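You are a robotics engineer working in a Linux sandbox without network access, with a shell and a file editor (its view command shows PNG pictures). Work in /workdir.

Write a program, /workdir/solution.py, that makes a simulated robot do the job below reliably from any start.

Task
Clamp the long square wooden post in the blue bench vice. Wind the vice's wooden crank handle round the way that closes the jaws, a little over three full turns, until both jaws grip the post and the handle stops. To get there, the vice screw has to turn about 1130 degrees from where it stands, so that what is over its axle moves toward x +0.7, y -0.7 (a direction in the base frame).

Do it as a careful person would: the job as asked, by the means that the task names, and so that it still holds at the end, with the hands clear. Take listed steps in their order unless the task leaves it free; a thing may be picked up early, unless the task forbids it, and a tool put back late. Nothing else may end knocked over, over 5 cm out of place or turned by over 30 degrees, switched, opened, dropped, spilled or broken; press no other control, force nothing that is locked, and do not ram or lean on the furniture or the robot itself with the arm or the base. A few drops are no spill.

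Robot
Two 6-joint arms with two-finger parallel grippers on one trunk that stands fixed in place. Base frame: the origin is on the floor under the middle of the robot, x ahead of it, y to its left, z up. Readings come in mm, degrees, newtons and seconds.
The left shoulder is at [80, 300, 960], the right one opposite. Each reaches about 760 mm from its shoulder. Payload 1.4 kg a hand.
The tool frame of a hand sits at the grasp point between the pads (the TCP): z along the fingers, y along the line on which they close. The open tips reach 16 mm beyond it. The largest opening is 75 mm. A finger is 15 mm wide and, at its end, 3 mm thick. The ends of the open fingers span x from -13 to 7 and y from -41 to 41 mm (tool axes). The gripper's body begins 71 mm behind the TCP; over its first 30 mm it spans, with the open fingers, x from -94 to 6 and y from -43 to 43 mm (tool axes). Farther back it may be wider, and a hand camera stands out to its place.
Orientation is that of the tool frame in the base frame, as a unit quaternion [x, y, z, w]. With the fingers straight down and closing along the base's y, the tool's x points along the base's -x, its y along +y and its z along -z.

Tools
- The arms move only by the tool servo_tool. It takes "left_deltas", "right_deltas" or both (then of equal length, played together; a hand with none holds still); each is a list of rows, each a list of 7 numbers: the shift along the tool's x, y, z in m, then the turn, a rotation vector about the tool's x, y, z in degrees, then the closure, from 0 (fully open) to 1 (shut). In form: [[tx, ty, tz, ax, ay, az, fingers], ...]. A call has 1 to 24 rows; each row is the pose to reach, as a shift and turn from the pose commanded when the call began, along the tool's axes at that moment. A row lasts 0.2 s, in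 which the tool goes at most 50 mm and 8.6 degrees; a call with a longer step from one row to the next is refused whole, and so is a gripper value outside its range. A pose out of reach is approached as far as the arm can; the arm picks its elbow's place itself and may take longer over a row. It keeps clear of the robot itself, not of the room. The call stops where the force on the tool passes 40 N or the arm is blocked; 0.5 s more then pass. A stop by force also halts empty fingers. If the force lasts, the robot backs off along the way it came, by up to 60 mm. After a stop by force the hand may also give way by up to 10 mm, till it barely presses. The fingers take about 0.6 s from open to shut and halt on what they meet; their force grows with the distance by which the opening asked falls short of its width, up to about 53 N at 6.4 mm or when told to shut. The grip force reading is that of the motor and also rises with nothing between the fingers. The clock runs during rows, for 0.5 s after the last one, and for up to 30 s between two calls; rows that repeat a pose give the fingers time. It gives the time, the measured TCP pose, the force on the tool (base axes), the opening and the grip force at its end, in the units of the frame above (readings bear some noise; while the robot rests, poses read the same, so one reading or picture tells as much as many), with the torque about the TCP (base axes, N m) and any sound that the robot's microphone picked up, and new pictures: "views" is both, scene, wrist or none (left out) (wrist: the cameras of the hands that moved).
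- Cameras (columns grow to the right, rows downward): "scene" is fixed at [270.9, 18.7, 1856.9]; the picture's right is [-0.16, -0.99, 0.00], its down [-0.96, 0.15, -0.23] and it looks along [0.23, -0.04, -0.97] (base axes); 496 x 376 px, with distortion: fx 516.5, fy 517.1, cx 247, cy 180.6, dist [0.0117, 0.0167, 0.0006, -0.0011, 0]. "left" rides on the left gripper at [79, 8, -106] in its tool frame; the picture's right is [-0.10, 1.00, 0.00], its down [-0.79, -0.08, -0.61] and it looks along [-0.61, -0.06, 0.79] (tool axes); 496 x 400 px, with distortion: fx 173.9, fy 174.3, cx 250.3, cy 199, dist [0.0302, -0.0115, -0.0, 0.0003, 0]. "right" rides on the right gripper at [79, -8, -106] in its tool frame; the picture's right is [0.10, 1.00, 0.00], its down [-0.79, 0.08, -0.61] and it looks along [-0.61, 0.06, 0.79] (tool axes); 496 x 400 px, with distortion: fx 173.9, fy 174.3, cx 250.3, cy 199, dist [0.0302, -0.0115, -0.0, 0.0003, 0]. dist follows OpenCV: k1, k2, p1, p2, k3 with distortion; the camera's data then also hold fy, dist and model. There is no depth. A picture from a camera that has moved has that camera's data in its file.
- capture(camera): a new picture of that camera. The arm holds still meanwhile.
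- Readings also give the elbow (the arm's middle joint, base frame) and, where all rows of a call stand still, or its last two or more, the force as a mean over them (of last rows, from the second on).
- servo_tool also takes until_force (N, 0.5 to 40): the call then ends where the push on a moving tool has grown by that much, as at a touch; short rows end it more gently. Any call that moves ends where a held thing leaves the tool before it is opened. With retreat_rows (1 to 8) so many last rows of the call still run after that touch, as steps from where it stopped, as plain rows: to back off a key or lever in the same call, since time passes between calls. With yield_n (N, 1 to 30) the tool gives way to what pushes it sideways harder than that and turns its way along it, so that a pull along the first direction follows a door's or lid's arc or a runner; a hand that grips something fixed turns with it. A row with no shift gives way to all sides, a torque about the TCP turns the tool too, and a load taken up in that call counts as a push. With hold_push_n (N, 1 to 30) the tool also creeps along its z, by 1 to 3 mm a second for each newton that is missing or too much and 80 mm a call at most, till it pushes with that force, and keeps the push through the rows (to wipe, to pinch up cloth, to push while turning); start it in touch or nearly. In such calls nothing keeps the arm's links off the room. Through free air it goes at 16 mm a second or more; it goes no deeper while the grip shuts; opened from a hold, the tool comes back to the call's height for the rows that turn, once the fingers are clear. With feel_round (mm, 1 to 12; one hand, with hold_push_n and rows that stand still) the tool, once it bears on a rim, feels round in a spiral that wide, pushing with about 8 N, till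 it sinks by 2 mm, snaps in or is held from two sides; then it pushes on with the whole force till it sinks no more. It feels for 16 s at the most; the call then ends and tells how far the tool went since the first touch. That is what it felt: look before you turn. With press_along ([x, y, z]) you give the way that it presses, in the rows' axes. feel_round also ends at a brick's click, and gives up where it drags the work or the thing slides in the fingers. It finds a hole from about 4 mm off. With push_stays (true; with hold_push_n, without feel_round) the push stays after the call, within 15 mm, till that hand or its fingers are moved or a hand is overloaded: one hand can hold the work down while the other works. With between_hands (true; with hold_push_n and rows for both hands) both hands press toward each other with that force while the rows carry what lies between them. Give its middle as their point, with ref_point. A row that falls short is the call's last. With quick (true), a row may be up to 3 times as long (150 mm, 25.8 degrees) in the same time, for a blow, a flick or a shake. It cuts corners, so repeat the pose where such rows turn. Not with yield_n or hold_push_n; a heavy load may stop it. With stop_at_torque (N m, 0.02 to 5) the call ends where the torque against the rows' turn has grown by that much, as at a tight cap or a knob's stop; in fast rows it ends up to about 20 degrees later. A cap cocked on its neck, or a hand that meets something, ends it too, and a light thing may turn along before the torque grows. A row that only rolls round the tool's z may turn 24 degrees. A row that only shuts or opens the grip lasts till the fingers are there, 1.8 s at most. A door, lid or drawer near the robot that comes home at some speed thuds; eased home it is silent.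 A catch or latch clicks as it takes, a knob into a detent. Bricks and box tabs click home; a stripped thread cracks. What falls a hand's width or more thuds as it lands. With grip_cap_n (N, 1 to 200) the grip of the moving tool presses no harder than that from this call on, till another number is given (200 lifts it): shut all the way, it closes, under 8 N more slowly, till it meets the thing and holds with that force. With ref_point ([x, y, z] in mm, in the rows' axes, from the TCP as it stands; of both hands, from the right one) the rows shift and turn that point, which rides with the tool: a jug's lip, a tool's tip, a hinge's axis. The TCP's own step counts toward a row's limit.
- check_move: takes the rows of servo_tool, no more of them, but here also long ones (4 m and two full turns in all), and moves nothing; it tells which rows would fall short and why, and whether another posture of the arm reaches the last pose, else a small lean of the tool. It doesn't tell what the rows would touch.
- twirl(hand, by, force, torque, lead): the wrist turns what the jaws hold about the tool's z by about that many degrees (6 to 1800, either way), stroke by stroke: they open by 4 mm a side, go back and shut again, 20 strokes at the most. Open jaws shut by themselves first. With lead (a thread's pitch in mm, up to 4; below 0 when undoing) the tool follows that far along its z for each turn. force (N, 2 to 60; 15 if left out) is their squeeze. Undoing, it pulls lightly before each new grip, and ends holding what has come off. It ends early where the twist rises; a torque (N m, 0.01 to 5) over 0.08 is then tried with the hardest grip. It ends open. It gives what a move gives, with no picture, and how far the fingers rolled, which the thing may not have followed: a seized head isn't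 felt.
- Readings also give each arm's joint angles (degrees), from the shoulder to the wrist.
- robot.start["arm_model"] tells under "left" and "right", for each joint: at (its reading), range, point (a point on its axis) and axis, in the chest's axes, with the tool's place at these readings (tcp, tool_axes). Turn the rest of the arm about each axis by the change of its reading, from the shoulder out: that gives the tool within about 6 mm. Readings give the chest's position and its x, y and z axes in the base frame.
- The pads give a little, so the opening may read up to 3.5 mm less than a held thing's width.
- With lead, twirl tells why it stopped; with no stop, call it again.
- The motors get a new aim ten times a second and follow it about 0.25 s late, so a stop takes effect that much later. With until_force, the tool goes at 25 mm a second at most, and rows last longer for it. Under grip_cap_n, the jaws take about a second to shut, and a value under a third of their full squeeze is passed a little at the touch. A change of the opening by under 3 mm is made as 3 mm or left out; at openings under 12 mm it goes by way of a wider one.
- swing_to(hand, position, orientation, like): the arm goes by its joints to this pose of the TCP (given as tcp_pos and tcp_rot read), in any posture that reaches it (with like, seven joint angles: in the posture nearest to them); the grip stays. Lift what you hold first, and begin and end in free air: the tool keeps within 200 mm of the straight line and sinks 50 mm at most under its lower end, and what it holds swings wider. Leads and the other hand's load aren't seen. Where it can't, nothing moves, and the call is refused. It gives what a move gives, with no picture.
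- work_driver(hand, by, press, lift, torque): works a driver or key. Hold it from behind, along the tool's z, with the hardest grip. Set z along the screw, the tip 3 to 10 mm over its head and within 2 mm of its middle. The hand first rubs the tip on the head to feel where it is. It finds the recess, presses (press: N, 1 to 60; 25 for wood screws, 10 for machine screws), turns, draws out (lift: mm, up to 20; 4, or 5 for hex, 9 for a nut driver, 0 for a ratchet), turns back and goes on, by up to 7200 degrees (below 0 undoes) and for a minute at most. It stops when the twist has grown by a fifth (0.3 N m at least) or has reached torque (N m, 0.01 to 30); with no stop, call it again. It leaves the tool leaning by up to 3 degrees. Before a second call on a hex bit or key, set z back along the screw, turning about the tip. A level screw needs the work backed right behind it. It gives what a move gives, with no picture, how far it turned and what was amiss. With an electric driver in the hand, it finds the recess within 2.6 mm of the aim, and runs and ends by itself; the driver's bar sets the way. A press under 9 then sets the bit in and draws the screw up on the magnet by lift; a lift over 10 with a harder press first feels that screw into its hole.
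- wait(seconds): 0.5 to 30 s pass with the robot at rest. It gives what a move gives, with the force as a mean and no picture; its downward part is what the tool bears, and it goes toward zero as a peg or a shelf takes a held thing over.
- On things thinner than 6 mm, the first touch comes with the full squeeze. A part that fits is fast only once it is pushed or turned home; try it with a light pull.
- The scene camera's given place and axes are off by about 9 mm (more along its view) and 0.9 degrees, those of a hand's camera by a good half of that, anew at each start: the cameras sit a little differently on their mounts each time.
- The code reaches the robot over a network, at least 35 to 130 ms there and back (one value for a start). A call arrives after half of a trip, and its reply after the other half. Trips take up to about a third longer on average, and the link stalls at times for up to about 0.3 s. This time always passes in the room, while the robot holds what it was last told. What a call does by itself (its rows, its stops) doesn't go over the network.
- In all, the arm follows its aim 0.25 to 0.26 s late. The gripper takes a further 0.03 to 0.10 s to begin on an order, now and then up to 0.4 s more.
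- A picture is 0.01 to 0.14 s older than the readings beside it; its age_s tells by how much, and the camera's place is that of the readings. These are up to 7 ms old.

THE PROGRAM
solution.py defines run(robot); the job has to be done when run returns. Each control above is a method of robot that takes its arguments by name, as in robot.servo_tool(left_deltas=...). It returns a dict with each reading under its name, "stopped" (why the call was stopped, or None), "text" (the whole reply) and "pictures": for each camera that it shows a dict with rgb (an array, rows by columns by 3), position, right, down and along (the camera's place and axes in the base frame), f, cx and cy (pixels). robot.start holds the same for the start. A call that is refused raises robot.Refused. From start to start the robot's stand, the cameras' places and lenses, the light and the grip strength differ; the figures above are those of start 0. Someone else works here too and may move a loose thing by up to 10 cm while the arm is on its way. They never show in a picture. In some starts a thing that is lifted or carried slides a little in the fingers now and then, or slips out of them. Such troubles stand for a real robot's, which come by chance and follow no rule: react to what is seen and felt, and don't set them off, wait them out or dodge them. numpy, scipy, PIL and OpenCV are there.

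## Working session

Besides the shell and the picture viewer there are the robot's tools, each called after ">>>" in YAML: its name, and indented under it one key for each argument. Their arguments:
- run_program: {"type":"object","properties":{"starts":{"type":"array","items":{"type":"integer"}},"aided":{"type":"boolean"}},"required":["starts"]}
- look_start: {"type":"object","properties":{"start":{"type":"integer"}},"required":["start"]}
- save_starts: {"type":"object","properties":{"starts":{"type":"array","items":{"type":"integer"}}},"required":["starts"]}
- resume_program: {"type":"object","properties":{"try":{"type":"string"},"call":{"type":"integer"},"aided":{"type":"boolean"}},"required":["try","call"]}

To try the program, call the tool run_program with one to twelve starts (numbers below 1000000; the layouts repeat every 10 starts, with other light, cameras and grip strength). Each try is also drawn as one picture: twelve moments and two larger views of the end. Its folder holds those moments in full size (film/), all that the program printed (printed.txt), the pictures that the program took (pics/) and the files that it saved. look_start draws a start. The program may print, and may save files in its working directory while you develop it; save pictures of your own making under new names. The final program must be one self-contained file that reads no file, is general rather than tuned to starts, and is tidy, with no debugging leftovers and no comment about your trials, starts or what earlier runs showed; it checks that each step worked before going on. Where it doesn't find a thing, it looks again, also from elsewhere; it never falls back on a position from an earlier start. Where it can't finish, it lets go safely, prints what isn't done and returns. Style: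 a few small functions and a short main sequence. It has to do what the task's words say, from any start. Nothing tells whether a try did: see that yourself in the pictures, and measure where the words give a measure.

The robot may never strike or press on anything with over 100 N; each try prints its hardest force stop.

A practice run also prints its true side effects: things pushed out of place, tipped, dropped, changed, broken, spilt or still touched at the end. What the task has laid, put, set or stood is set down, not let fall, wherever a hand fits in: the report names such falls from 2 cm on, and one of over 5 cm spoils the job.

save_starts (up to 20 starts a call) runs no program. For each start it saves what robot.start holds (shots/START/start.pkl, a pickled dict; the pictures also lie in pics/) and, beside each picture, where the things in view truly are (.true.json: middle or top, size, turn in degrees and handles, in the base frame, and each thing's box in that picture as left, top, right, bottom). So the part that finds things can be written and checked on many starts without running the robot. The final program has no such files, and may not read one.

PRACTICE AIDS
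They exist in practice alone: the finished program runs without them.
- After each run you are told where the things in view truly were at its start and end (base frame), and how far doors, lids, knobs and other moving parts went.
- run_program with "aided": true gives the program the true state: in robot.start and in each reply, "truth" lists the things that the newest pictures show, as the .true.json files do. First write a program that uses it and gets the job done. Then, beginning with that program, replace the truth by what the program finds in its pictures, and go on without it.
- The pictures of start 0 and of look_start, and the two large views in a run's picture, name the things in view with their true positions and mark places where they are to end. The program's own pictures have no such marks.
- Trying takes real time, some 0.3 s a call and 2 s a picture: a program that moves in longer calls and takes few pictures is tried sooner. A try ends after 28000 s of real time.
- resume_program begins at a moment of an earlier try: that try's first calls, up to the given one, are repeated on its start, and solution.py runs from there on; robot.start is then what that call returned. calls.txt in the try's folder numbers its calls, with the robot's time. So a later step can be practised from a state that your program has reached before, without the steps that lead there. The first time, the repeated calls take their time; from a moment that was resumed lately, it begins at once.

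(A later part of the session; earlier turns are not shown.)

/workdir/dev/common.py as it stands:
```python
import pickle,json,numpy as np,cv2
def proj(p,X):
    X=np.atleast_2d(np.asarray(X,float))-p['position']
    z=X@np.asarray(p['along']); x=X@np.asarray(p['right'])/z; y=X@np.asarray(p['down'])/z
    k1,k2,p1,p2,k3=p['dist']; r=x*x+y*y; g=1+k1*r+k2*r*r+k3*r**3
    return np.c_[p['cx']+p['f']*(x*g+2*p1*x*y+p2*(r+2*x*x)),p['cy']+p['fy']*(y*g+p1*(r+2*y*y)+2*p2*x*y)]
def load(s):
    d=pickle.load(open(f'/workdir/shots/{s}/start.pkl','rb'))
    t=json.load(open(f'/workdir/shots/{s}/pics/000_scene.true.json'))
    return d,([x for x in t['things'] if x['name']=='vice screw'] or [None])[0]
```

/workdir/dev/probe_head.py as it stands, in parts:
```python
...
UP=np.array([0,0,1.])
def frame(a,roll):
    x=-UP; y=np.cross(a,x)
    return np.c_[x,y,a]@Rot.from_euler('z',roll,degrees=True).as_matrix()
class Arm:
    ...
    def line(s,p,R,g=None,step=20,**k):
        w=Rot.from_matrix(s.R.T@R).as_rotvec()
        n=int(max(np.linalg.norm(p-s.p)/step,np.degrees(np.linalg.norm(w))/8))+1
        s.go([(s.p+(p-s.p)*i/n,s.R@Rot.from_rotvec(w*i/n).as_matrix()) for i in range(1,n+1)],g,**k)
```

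```bash
cd /workdir; for s in 1 2; do head -25 runs/003_start$s/printed.txt | cut -c1-130; done; ls runs/003_start1/film
```

```text
pinch dz 16.6 ax -1.1 side 0.3 23.3 55.1
pinch dz 13.1 ax -0.1 side 0.4 23.7 55.2
pinch dz 10.3 ax 0.9 side 0.9 23.7 54.8
pinch dz 6.8 ax 0.4 side 0.8 23.7 55.1
pinch dz 2.2 ax 0.8 side 1.3 23.7 54.4
pinch dz -3.0 ax 0.6 side 2.0 23.5 54.7
pinch dz -8.1 ax 0.8 side 2.0 23.3 54.5
pinch dz -11.8 ax 0.6 side 2.4 23.1 55.0
pinch dz -17.2 ax 1.1 side 3.2 22.3 55.6
pinch dz -22.3 ax 1.3 side 3.9 21.4 55.4
pinch dz -29.3 ax 0.7 side 4.7 20.6 54.8
pinch dz -35.7 ax 0.3 side 5.9 19.7 55.8
90 meas 84.1 rad 60.8 ax -6.0 Ft -4.5 Fr -5.4 Fa -9.8 Tq 0.15 roll err 0.7 23.3 None [91.8, 2.0, [701.0, 135.0, 972.0], 0.0]
180 meas 179.9 rad 60.3 ax 0.4 Ft -0.9 Fr -2.3 Fa -2.1 Tq -0.21 roll err -1.7 23.5 None [178.4, 4.0, [701.0, 135.0, 972.0], 0.0]
270 meas 277.2 rad 66.4 ax -1.3 Ft 0.8 Fr -2.3 Fa -2.6 Tq -0.64 roll err -2.8 23.5 None [265.6, 5.9, [701.0, 135.0, 972.0], 0.0]
360 meas 355.9 rad 80.1 ax -3.9 Ft -4.7 Fr 0.0 Fa -12.2 Tq -0.22 roll err -0.9 23.5 None [352.8, 7.8, [701.0, 135.0, 972.0], 0.0]
450 meas 438.2 rad 76.6 ax -8.3 Ft -5.1 Fr 0.4 Fa -10.9 Tq 0.19 roll err 1.0 23.5 None [444.8, 9.9, [701.0, 135.0, 972.0], 0.0]
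540 meas 536.2 rad 60.4 ax 1.4 Ft -2.5 Fr -4.3 Fa -0.6 Tq -0.16 roll err -1.3 23.5 None [535.1, 11.9, [701.0, 135.0, 972.0], 0.0]
630 meas 634.3 rad 65.7 ax -0.4 Ft 0.4 Fr -3.0 Fa -0.9 Tq -0.47 roll err -2.9 23.5 None [622.3, 13.8, [701.0, 135.0, 972.0], 0.0]
720 meas 715.2 rad 78.9 ax -3.7 Ft -5.0 Fr 0.7 Fa -13.4 Tq -0.16 roll err -0.6 23.5 None [711.1, 15.8, [702.0, 137.0, 972.0], 0.0]
810 meas 797.0 rad 76.3 ax -7.7 Ft -7.7 Fr -0.5 Fa -11.7 Tq 0.26 roll err 2.0 23.5 None [803.6, 17.9, [704.0, 138.0, 972.0], 0.0]
900 meas 897.1 rad 61.5 ax 0.7 Ft -0.4 Fr -5.5 Fa -4.9 Tq -0.23 roll err -1.5 23.5 None [895.9, 19.9, [705.0, 140.0, 972.0], 0.0]
990 meas 994.7 rad 66.9 ax -0.8 Ft 2.7 Fr -0.8 Fa -2.2 Tq -0.65 roll err -2.9 23.5 None [983.3, 21.9, [707.0, 141.0, 972.0], 0.0]
1080 meas 1075.1 rad 79.2 ax -3.5 Ft -4.1 Fr 0.5 Fa -11.2 Tq -0.18 roll err -0.7 23.5 None [1071.3, 23.8, [708.0, 142.0, 972.0], 0
1085 meas 1079.5 rad 80.0 ax -4.0 Ft -4.0 Fr 0.7 Fa -10.9 Tq -0.21 roll err -0.7 23.5 None [1076.2, 23.9, [708.0, 142.0, 972.0], 0
pinch dz 19.3 ax -2.5 side -0.8 0.0 41.2
pinch dz 19.3 ax -0.6 side 1.1 0.0 33.3
pinch dz 19.3 ax 0.8 side 1.6 0.0 40.7
pinch dz 6.5 ax -0.2 side 1.9 23.5 52.5
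pinch dz 1.8 ax 0.2 side 2.1 23.8 52.9
pinch dz -3.1 ax 0.0 side 1.4 23.8 53.4
pinch dz -7.8 ax 0.4 side 0.6 24.0 52.8
pinch dz -14.0 ax 0.0 side 0.7 23.5 53.6
pinch dz -18.5 ax -0.1 side 1.4 23.3 52.8
pinch dz -23.3 ax 0.3 side 1.6 22.9 52.9
pinch dz -28.9 ax 1.1 side 0.6 22.0 53.1
pinch dz -35.6 ax 1.1 side 0.8 21.1 52.9
90 meas 88.7 rad 65.6 ax 0.6 Ft -2.7 Fr -3.7 Fa -3.6 Tq -0.21 roll err -1.2 23.8 None [88.4, 2.0, [736.0, 100.0, 972.0], 0.0]
180 meas 176.0 rad 72.6 ax 0.5 Ft 0.5 Fr -1.3 Fa 0.2 Tq -0.30 roll err -1.6 23.8 None [174.6, 3.9, [736.0, 100.0, 972.0], 0.0]
270 meas 263.9 rad 71.0 ax 1.1 Ft -1.8 Fr -2.7 Fa 7.3 Tq -0.29 roll err -2.0 23.5 None [262.2, 5.8, [736.0, 100.0, 972.0], 0.0]
360 meas 357.4 rad 69.2 ax 1.2 Ft -4.5 Fr 0.3 Fa -0.3 Tq -0.11 roll err -0.7 23.8 None [355.1, 7.9, [736.0, 100.0, 972.0], 0.0]
450 meas 445.0 rad 71.8 ax 3.7 Ft -1.2 Fr -0.8 Fa 0.1 Tq -0.16 roll err -1.0 23.5 None [444.5, 9.9, [736.0, 100.0, 972.0], 0.0]
540 meas 533.8 rad 71.4 ax 1.2 Ft -2.3 Fr 0.9 Fa 6.8 Tq -0.13 roll err -1.6 23.5 None [531.8, 11.8, [736.0, 100.0, 972.0], 0.0]
630 meas 620.8 rad 70.3 ax 1.6 Ft -2.1 Fr -2.7 Fa 8.6 Tq -0.19 roll err -1.9 23.5 None [619.2, 13.8, [736.0, 100.0, 972.0], 0.0]
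720 meas 714.9 rad 69.9 ax 0.8 Ft -4.5 Fr -1.3 Fa -1.4 Tq -0.14 roll err -0.2 23.8 None [712.5, 15.8, [738.0, 101.0, 972.0], 0.0]
810 meas 802.2 rad 72.2 ax 3.5 Ft -4.8 Fr -1.2 Fa -0.8 Tq -0.05 roll err -0.6 23.5 None [801.3, 17.8, [739.0, 103.0, 972.0], 0.0]
900 meas 891.7 rad 72.3 ax 0.9 Ft -5.2 Fr 1.3 Fa 7.0 Tq 0.05 roll err -1.2 23.3 None [889.2, 19.8, [741.0, 104.0, 972.0], 0.0]
990 meas 978.7 rad 70.8 ax 1.4 Ft -2.0 Fr -1.6 Fa 4.8 Tq -0.29 roll err -1.9 23.5 None [977.0, 21.7, [742.0, 106.0, 972.0], 0.0]
1080 meas 1074.1 rad 70.5 ax 1.0 Ft -5.5 Fr -0.6 Fa -1.5 Tq -0.13 roll err 0.3 23.5 None [1071.4, 23.8, [743.0, 107.0, 972.0], 0.0
1085 meas 1079.2 rad 70.2 ax 1.3 Ft -6.3 Fr 1.6 Fa -6.0 Tq -0.08 roll err 0.4 23.5 None [1076.4, 23.9, [743.0, 107.0, 972.0], 0.0]
00_0s.png
01_22s.png
02_55s.png
03_78s.png
04_100s.png
05_133s.png
06_149s.png
07_152s.png
08_156s.png
09_159s.png
10_164s.png
11_167s.png
```

View /workdir/runs/003_start1/film.png

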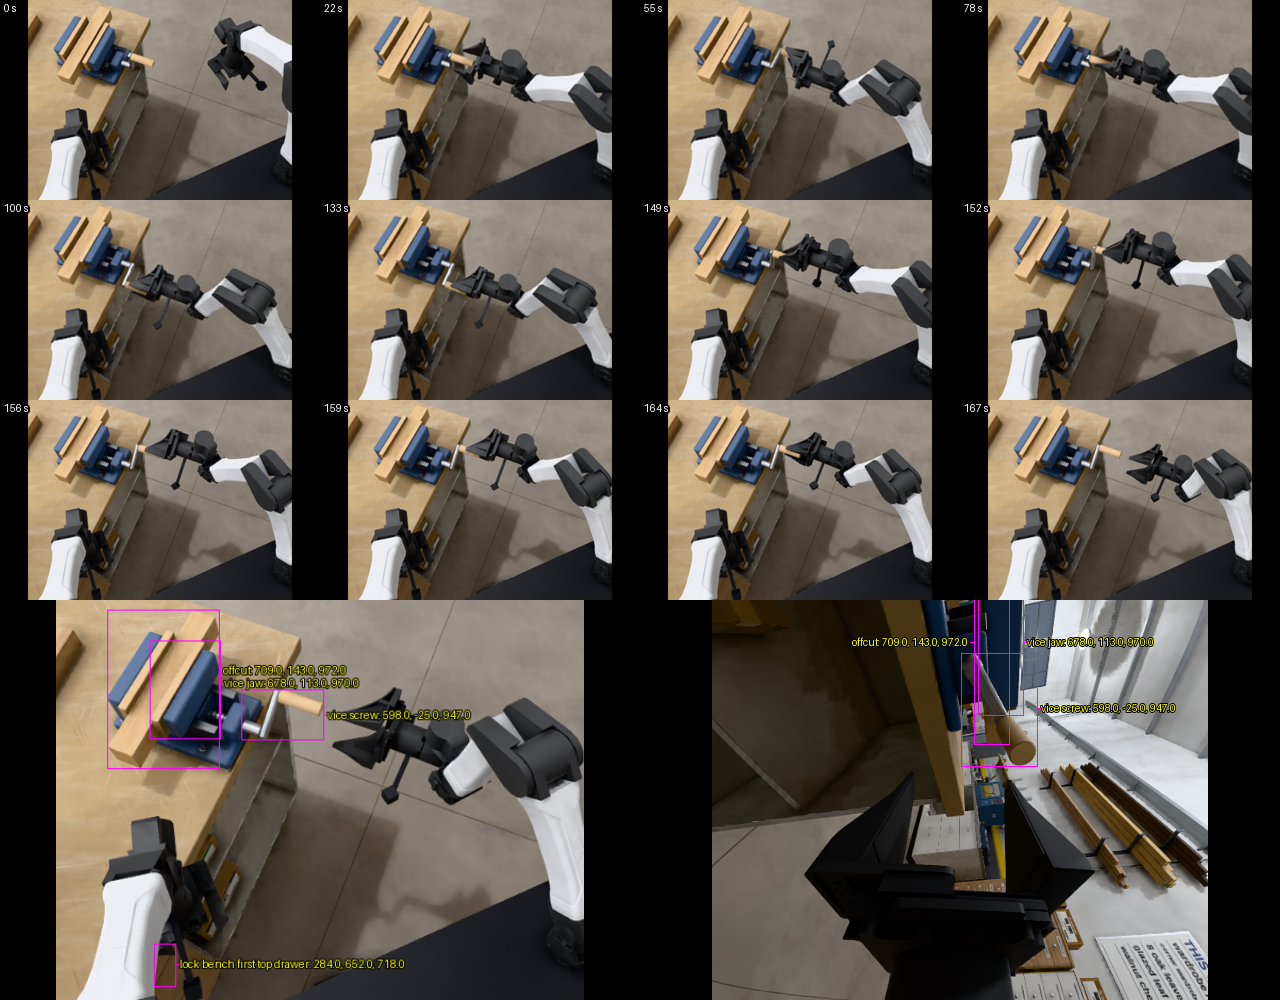

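```bash
cd /workdir; cp dev/probe_head.py solution.py; cat >> solution.py <<'E'

def run(robot):
    t=[x for x in robot.start['truth'] if x['name']=='vice screw'][0]
    a=np.array([1,1,0])/2**.5; h=np.array(t['handles'][0]); side=np.cross(a,UP)
    arm=Arm(robot); out=[]
    log=arm.log; arm.log=lambda t:None
    rng=np.random.default_rng(int(abs(robot.start['pictures']['scene']['position'][0])*10))
    for i,p in enumerate([arm.p+80*UP,h-160*a+rng.normal(0,1,3)*[12,12,25]-15*UP,h-80*a+rng.normal(0,5,3)-9*UP,h-25*a+rng.normal(0,3,3)-9*UP]):
        arm.line(p,frame(a,0),views='wrist')
        if i==0: print((arm.r['right_tcp_pos']-p).round(),arm.r['right_joint angles'],arm.r['stopped'])
        out.append((arm.r['pictures']['right'],arm.r['right_tcp_pos'],arm.r['right_tcp_rot']))
    pickle.dump((h,out),open('looks.pkl','wb'))
E
```

```text
(no output)
```

>>> run_program:
  starts: [3,4,5,7,8,10,16,19]
  aided: true

```text
start 3: the program ran to its end; ended at 9 s after 4 calls; force stops 0; side effects: none; picture: runs/004_start3/film.png
truly, at the start (base frame, mm): vice screw middle [640.0, 4.0, 971.0], turned to 0.0 degrees (shut 0.0, open 3060.0); lock bench first top drawer middle [355.0, 652.0, 718.0], slid to 0.0 (shut 0.0, open 368.0)
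truly, at the end (base frame, mm): vice screw middle [640.0, 4.0, 971.0], turned to 0.0 degrees (shut 0.0, open 3060.0); vice jaw middle [731.0, 95.0, 970.0], slid to 0.0 (shut 0.0, open 68.0); offcut middle [771.0, 135.0, 972.0], turned 135.0 degrees; lock bench first top drawer middle [355.0, 652.0, 718.0], slid to 0.0 (shut 0.0, open 368.0); sample door thumb turn middle [520.0, 591.0, 1070.0], turned to 0.0 degrees (shut 0.0, open 90.0)
truly, parts that move: vice screw turns from 0 (shut) to 3060 (open) degrees: 0 at the start, 0 to 0 on the way, 0 at the end; lock bench first top drawer slides from 0 (shut) to 368 (open) mm: 0 at the start, 0 to 0 on the way, 0 at the end; sample door thumb turn turns from 0 (shut) to 90 (open) degrees: 0 at the start, 0 to 0 on the way, 0 at the end; vice jaw slides from 0 (shut) to 68 (open) mm: 0 at the start, 0 to 0 on the way, 0 at the end
[1. 0. 4.] [-27.9, 4.4, 0.0, 156.3, -71.3, 17.3, -0.1] None

start 4: the program ran to its end; ended at 9 s after 4 calls; force stops 0; side effects: none; picture: runs/004_start4/film.png
truly, at the start (base frame, mm): vice screw middle [569.0, 4.0, 971.0], turned to 0.0 degrees (shut 0.0, open 3060.0); vice jaw middle [660.0, 95.0, 970.0], slid to 0.0 (shut 0.0, open 68.0); offcut middle [701.0, 135.0, 972.0], turned 135.0 degrees; lock bench first top drawer middle [284.0, 652.0, 718.0], slid to 0.0 (shut 0.0, open 368.0)
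truly, at the end (base frame, mm): vice screw middle [569.0, 4.0, 971.0], turned to 0.0 degrees (shut 0.0, open 3060.0); vice jaw middle [660.0, 95.0, 970.0], slid to 0.0 (shut 0.0, open 68.0); offcut middle [701.0, 135.0, 972.0], turned 135.0 degrees; sample door thumb turn middle [450.0, 591.0, 1070.0], turned to 0.0 degrees (shut 0.0, open 90.0); lock bench first top drawer middle [284.0, 652.0, 718.0], slid to 0.0 (shut 0.0, open 368.0)
truly, parts that move: vice screw turns from 0 (shut) to 3060 (open) degrees: 0 at the start, 0 to 0 on the way, 0 at the end; vice jaw slides from 0 (shut) to 68 (open) mm: 0 at the start, 0 to 0 on the way, 0 at the end; lock bench first top drawer slides from 0 (shut) to 368 (open) mm: 0 at the start, 0 to 0 on the way, 0 at the end; sample door thumb turn turns from 0 (shut) to 90 (open) degrees: 0 at the start, 0 to 0 on the way, 0 at the end
[2. 0. 0.] [-28.5, 4.0, 0.0, 157.0, -69.8, 16.7, -1.0] None

start 5: the program ran to its end; ended at 8 s after 4 calls; force stops 0; side effects: none; picture: runs/004_start5/film.png
truly, at the start (base frame, mm): vice screw middle [605.0, -32.0, 971.0], turned to 0.0 degrees (shut 0.0, open 3060.0); lock bench first top drawer middle [319.0, 616.0, 718.0], slid to 0.0 (shut 0.0, open 368.0); vice jaw middle [696.0, 59.0, 970.0], slid to 0.0 (shut 0.0, open 68.0)
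truly, at the end (base frame, mm): vice screw middle [605.0, -32.0, 971.0], turned to 0.0 degrees (shut 0.0, open 3060.0); vice jaw middle [696.0, 59.0, 970.0], slid to 0.0 (shut 0.0, open 68.0); offcut middle [736.0, 100.0, 972.0], turned 135.0 degrees; sample door thumb turn middle [485.0, 556.0, 1070.0], turned to 0.0 degrees (shut 0.0, open 90.0); lock bench first top drawer middle [319.0, 616.0, 718.0], slid to 0.0 (shut 0.0, open 368.0)
truly, parts that move: vice screw turns from 0 (shut) to 3060 (open) degrees: 0 at the start, 0 to 0 on the way, 0 at the end; lock bench first top drawer slides from 0 (shut) to 368 (open) mm: 0 at the start, 0 to 0 on the way, 0 at the end; vice jaw slides from 0 (shut) to 68 (open) mm: 0 at the start, 0 to 0 on the way, 0 at the end; sample door thumb turn turns from 0 (shut) to 90 (open) degrees: 0 at the start, 0 to 0 on the way, 0 at the end
[ 2. -1.  2.] [-28.0, 4.8, 0.0, 157.0, -72.7, 17.3, 0.4] None

start 7: the program ran to its end; ended at 9 s after 4 calls; force stops 0; side effects: none; picture: runs/004_start7/film.png
truly, at the start (base frame, mm): vice screw middle [569.0, 4.0, 971.0], turned to 0.0 degrees (shut 0.0, open 3060.0); vice jaw middle [660.0, 95.0, 970.0], slid to 0.0 (shut 0.0, open 68.0); offcut middle [701.0, 135.0, 972.0], turned 135.0 degrees; lock bench first top drawer middle [284.0, 652.0, 718.0], slid to 0.0 (shut 0.0, open 368.0)
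truly, at the end (base frame, mm): vice screw middle [569.0, 4.0, 971.0], turned to 0.0 degrees (shut 0.0, open 3060.0); vice jaw middle [660.0, 95.0, 970.0], slid to 0.0 (shut 0.0, open 68.0); offcut middle [701.0, 135.0, 972.0], turned 135.0 degrees; sample door thumb turn middle [450.0, 591.0, 1070.0], turned to 0.0 degrees (shut 0.0, open 90.0); lock bench first top drawer middle [284.0, 652.0, 718.0], slid to 0.0 (shut 0.0, open 368.0)
truly, parts that move: vice screw turns from 0 (shut) to 3060 (open) degrees: 0 at the start, 0 to 0 on the way, 0 at the end; vice jaw slides from 0 (shut) to 68 (open) mm: 0 at the start, 0 to 0 on the way, 0 at the end; lock bench first top drawer slides from 0 (shut) to 368 (open) mm: 0 at the start, 0 to 0 on the way, 0 at the end; sample door thumb turn turns from 0 (shut) to 90 (open) degrees: 0 at the start, 0 to 0 on the way, 0 at the end
[3. 0. 4.] [-27.8, 5.8, 0.0, 156.7, -74.1, 17.1, 0.3] None

start 8: the program ran to its end; ended at 8 s after 4 calls; force stops 0; side effects: none; picture: runs/004_start8/film.png
truly, at the start (base frame, mm): vice screw middle [605.0, -32.0, 971.0], turned to 0.0 degrees (shut 0.0, open 3060.0); lock bench first top drawer middle [319.0, 616.0, 718.0], slid to 0.0 (shut 0.0, open 368.0); vice jaw middle [696.0, 59.0, 970.0], slid to 0.0 (shut 0.0, open 68.0)
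truly, at the end (base frame, mm): vice screw middle [605.0, -32.0, 971.0], turned to 0.0 degrees (shut 0.0, open 3060.0); vice jaw middle [696.0, 59.0, 970.0], slid to 0.0 (shut 0.0, open 68.0); offcut middle [736.0, 100.0, 972.0], turned 135.0 degrees; sample door thumb turn middle [485.0, 556.0, 1070.0], turned to 0.0 degrees (shut 0.0, open 90.0); lock bench first top drawer middle [319.0, 616.0, 718.0], slid to 0.0 (shut 0.0, open 368.0)
truly, parts that move: vice screw turns from 0 (shut) to 3060 (open) degrees: 0 at the start, 0 to 0 on the way, 0 at the end; lock bench first top drawer slides from 0 (shut) to 368 (open) mm: 0 at the start, 0 to 0 on the way, 0 at the end; vice jaw slides from 0 (shut) to 68 (open) mm: 0 at the start, 0 to 0 on the way, 0 at the end; sample door thumb turn turns from 0 (shut) to 90 (open) degrees: 0 at the start, 0 to 0 on the way, 0 at the end
[ 2. -1.  0.] [-28.1, 4.7, 0.0, 156.8, -70.9, 17.5, -0.5] None

start 10: the program ran to its end; ended at 9 s after 4 calls; force stops 0; side effects: none; picture: runs/004_start10/film.png
truly, at the start (base frame, mm): vice screw middle [640.0, 4.0, 971.0], turned to 0.0 degrees (shut 0.0, open 3060.0); lock bench first top drawer middle [355.0, 652.0, 718.0], slid to 0.0 (shut 0.0, open 368.0)
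truly, at the end (base frame, mm): vice screw middle [640.0, 4.0, 971.0], turned to 0.0 degrees (shut 0.0, open 3060.0); vice jaw middle [731.0, 95.0, 970.0], slid to 0.0 (shut 0.0, open 68.0); offcut middle [771.0, 135.0, 972.0], turned 135.0 degrees; lock bench first top drawer middle [355.0, 652.0, 718.0], slid to 0.0 (shut 0.0, open 368.0); sample door thumb turn middle [520.0, 591.0, 1070.0], turned to 0.0 degrees (shut 0.0, open 90.0)
truly, parts that move: vice screw turns from 0 (shut) to 3060 (open) degrees: 0 at the start, 0 to 0 on the way, 0 at the end; lock bench first top drawer slides from 0 (shut) to 368 (open) mm: 0 at the start, 0 to 0 on the way, 0 at the end; sample door thumb turn turns from 0 (shut) to 90 (open) degrees: 0 at the start, 0 to 0 on the way, 0 at the end; vice jaw slides from 0 (shut) to 68 (open) mm: 0 at the start, 0 to 0 on the way, 0 at the end
[1. 0. 1.] [-28.2, 4.5, 0.0, 156.7, -70.9, 16.8, -0.4] None

start 16: the program ran to its end; ended at 9 s after 4 calls; force stops 0; side effects: none; picture: runs/004_start16/film.png
truly, at the start (base frame, mm): vice screw middle [640.0, 4.0, 971.0], turned to 0.0 degrees (shut 0.0, open 3060.0); lock bench first top drawer middle [355.0, 652.0, 718.0], slid to 0.0 (shut 0.0, open 368.0)
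truly, at the end (base frame, mm): vice screw middle [640.0, 4.0, 971.0], turned to 0.0 degrees (shut 0.0, open 3060.0); vice jaw middle [731.0, 95.0, 970.0], slid to 0.0 (shut 0.0, open 68.0); offcut middle [771.0, 135.0, 972.0], turned 135.0 degrees; lock bench first top drawer middle [355.0, 652.0, 718.0], slid to 0.0 (shut 0.0, open 368.0); sample door thumb turn middle [520.0, 591.0, 1070.0], turned to 0.0 degrees (shut 0.0, open 90.0)
truly, parts that move: vice screw turns from 0 (shut) to 3060 (open) degrees: 0 at the start, 0 to 0 on the way, 0 at the end; lock bench first top drawer slides from 0 (shut) to 368 (open) mm: 0 at the start, 0 to 0 on the way, 0 at the end; sample door thumb turn turns from 0 (shut) to 90 (open) degrees: 0 at the start, 0 to 0 on the way, 0 at the end; vice jaw slides from 0 (shut) to 68 (open) mm: 0 at the start, 0 to 0 on the way, 0 at the end
[1. 0. 2.] [-27.7, 3.5, 0.0, 157.6, -70.3, 17.3, -1.1] None

start 19: the program ran to its end; ended at 9 s after 4 calls; force stops 0; side effects: none; picture: runs/004_start19/film.png
truly, at the start (base frame, mm): vice screw middle [569.0, 4.0, 971.0], turned to 0.0 degrees (shut 0.0, open 3060.0); vice jaw middle [660.0, 95.0, 970.0], slid to 0.0 (shut 0.0, open 68.0); offcut middle [701.0, 135.0, 972.0], turned 135.0 degrees; lock bench first top drawer middle [284.0, 652.0, 718.0], slid to 0.0 (shut 0.0, open 368.0)
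truly, at the end (base frame, mm): vice screw middle [569.0, 4.0, 971.0], turned to 0.0 degrees (shut 0.0, open 3060.0); vice jaw middle [660.0, 95.0, 970.0], slid to 0.0 (shut 0.0, open 68.0); offcut middle [701.0, 135.0, 972.0], turned 135.0 degrees; sample door thumb turn middle [450.0, 591.0, 1070.0], turned to 0.0 degrees (shut 0.0, open 90.0); lock bench first top drawer middle [284.0, 652.0, 718.0], slid to 0.0 (shut 0.0, open 368.0)
truly, parts that move: vice screw turns from 0 (shut) to 3060 (open) degrees: 0 at the start, 0 to 0 on the way, 0 at the end; vice jaw slides from 0 (shut) to 68 (open) mm: 0 at the start, 0 to 0 on the way, 0 at the end; lock bench first top drawer slides from 0 (shut) to 368 (open) mm: 0 at the start, 0 to 0 on the way, 0 at the end; sample door thumb turn turns from 0 (shut) to 90 (open) degrees: 0 at the start, 0 to 0 on the way, 0 at the end
[ 2. -1.  3.] [-28.1, 4.7, 0.0, 156.3, -71.5, 17.2, -0.4] None
```

>>> save_starts:
  starts: [20,21,22,23,24,25,26,27,28,29,30,31,32,33,34,35,36,37,38,39]

```text
shots/20: start.pkl, pics/000_scene.true.json, pics/000_right.true.json, pics/000_left.true.json
shots/21: start.pkl, pics/000_scene.true.json, pics/000_right.true.json, pics/000_left.true.json
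shots/22: start.pkl, pics/000_scene.true.json, pics/000_right.true.json, pics/000_left.true.json
shots/23: start.pkl, pics/000_scene.true.json, pics/000_right.true.json, pics/000_left.true.json
shots/24: start.pkl, pics/000_scene.true.json, pics/000_right.true.json, pics/000_left.true.json
shots/25: start.pkl, pics/000_scene.true.json, pics/000_right.true.json, pics/000_left.true.json
shots/26: start.pkl, pics/000_scene.true.json, pics/000_right.true.json, pics/000_left.true.json
shots/27: start.pkl, pics/000_scene.true.json, pics/000_right.true.json, pics/000_left.true.json
shots/28: start.pkl, pics/000_scene.true.json, pics/000_right.true.json, pics/000_left.true.json
shots/29: start.pkl, pics/000_scene.true.json, pics/000_right.true.json, pics/000_left.true.json
shots/30: start.pkl, pics/000_scene.true.json, pics/000_right.true.json, pics/000_left.true.json
shots/31: start.pkl, pics/000_scene.true.json, pics/000_right.true.json, pics/000_left.true.json
shots/32: start.pkl, pics/000_scene.true.json, pics/000_right.true.json, pics/000_left.true.json
shots/33: start.pkl, pics/000_scene.true.json, pics/000_right.true.json, pics/000_left.true.json
shots/34: start.pkl, pics/000_scene.true.json, pics/000_right.true.json, pics/000_left.true.json
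shots/35: start.pkl, pics/000_scene.true.json, pics/000_right.true.json, pics/000_left.true.json
shots/36: start.pkl, pics/000_scene.true.json, pics/000_right.true.json, pics/000_left.true.json
shots/37: start.pkl, pics/000_scene.true.json, pics/000_right.true.json, pics/000_left.true.json
shots/38: start.pkl, pics/000_scene.true.json, pics/000_right.true.json, pics/000_left.true.json
shots/39: start.pkl, pics/000_scene.true.json, pics/000_right.true.json, pics/000_left.true.json
```

>>> save_starts:
  starts: [40,41,42,43,44,45,46,47,48,49,50,51,52,53,54,55,56,57,58,59]

```text
shots/40: start.pkl, pics/000_scene.true.json, pics/000_right.true.json, pics/000_left.true.json
shots/41: start.pkl, pics/000_scene.true.json, pics/000_right.true.json, pics/000_left.true.json
shots/42: start.pkl, pics/000_scene.true.json, pics/000_right.true.json, pics/000_left.true.json
shots/43: start.pkl, pics/000_scene.true.json, pics/000_right.true.json, pics/000_left.true.json
shots/44: start.pkl, pics/000_scene.true.json, pics/000_right.true.json, pics/000_left.true.json
shots/45: start.pkl, pics/000_scene.true.json, pics/000_right.true.json, pics/000_left.true.json
shots/46: start.pkl, pics/000_scene.true.json, pics/000_right.true.json, pics/000_left.true.json
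shots/47: start.pkl, pics/000_scene.true.json, pics/000_right.true.json, pics/000_left.true.json
shots/48: start.pkl, pics/000_scene.true.json, pics/000_right.true.json, pics/000_left.true.json
shots/49: start.pkl, pics/000_scene.true.json, pics/000_right.true.json, pics/000_left.true.json
shots/50: start.pkl, pics/000_scene.true.json, pics/000_right.true.json, pics/000_left.true.json
shots/51: start.pkl, pics/000_scene.true.json, pics/000_right.true.json, pics/000_left.true.json
shots/52: start.pkl, pics/000_scene.true.json, pics/000_right.true.json, pics/000_left.true.json
shots/53: start.pkl, pics/000_scene.true.json, pics/000_right.true.json, pics/000_left.true.json
shots/54: start.pkl, pics/000_scene.true.json, pics/000_right.true.json, pics/000_left.true.json
shots/55: start.pkl, pics/000_scene.true.json, pics/000_right.true.json, pics/000_left.true.json
shots/56: start.pkl, pics/000_scene.true.json, pics/000_right.true.json, pics/000_left.true.json
shots/57: start.pkl, pics/000_scene.true.json, pics/000_right.true.json, pics/000_left.true.json
shots/58: start.pkl, pics/000_scene.true.json, pics/000_right.true.json, pics/000_left.true.json
shots/59: start.pkl, pics/000_scene.true.json, pics/000_right.true.json, pics/000_left.true.json
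```

```bash
cd /workdir; ls runs/004_start3; cat > /tmp/a.py <<'E'
import sys,glob; sys.path.insert(0,'dev')
from common import *
def crop(p,X,K,W,H):
    c=proj(p,X)[0]; M=np.array([[K,0,W/2-K*c[0]],[0,K,H/2-K*c[1]]])
    return cv2.warpAffine(cv2.cvtColor(p['rgb'],cv2.COLOR_RGB2BGR),M,(W,H),flags=cv2.INTER_CUBIC)
ims=[];S=set()
for s in range(60):
    d,t=load(s)
    if t is None: print(s,'no vice'); ims.append(cv2.resize(d['pictures']['scene']['rgb'][...,::-1],(180,150))); continue
    S.add((tuple(t['handles'][0]),tuple(t['pivot']),tuple(t['axis']),t['now']))
    ims.append(crop(d['pictures']['scene'],t['centre'],1.5,180,150))
print(S)
cv2.imwrite('/tmp/m0.png',np.vstack([np.hstack(ims[i:i+10]) for i in range(0,60,10)]))
cols=[]
for f in sorted(glob.glob('runs/004*/looks.pkl')):
    h,out=pickle.load(open(f,'rb'))
    cols.append(np.vstack([crop(o[0],h+[15,15,-25],k,220,260) for o,k in zip(out,[3,2.2,1.6,1.3])]))
cv2.imwrite('/tmp/m1.png',np.hstack(cols))
E
python3 /tmp/a.py
```

```text
calls.txt
film
film.png
looks.pkl
pics
printed.txt
solution.py
{((583.0, -53.0, 995.0), (636.0, 0.0, 925.0), (0.71, 0.71, 0.0), 0.0), ((548.0, -18.0, 995.0), (601.0, 35.0, 925.0), (0.71, 0.71, 0.0), 0.0), ((619.0, -18.0, 995.0), (672.0, 35.0, 925.0), (0.71, 0.71, 0.0), 0.0)}
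```

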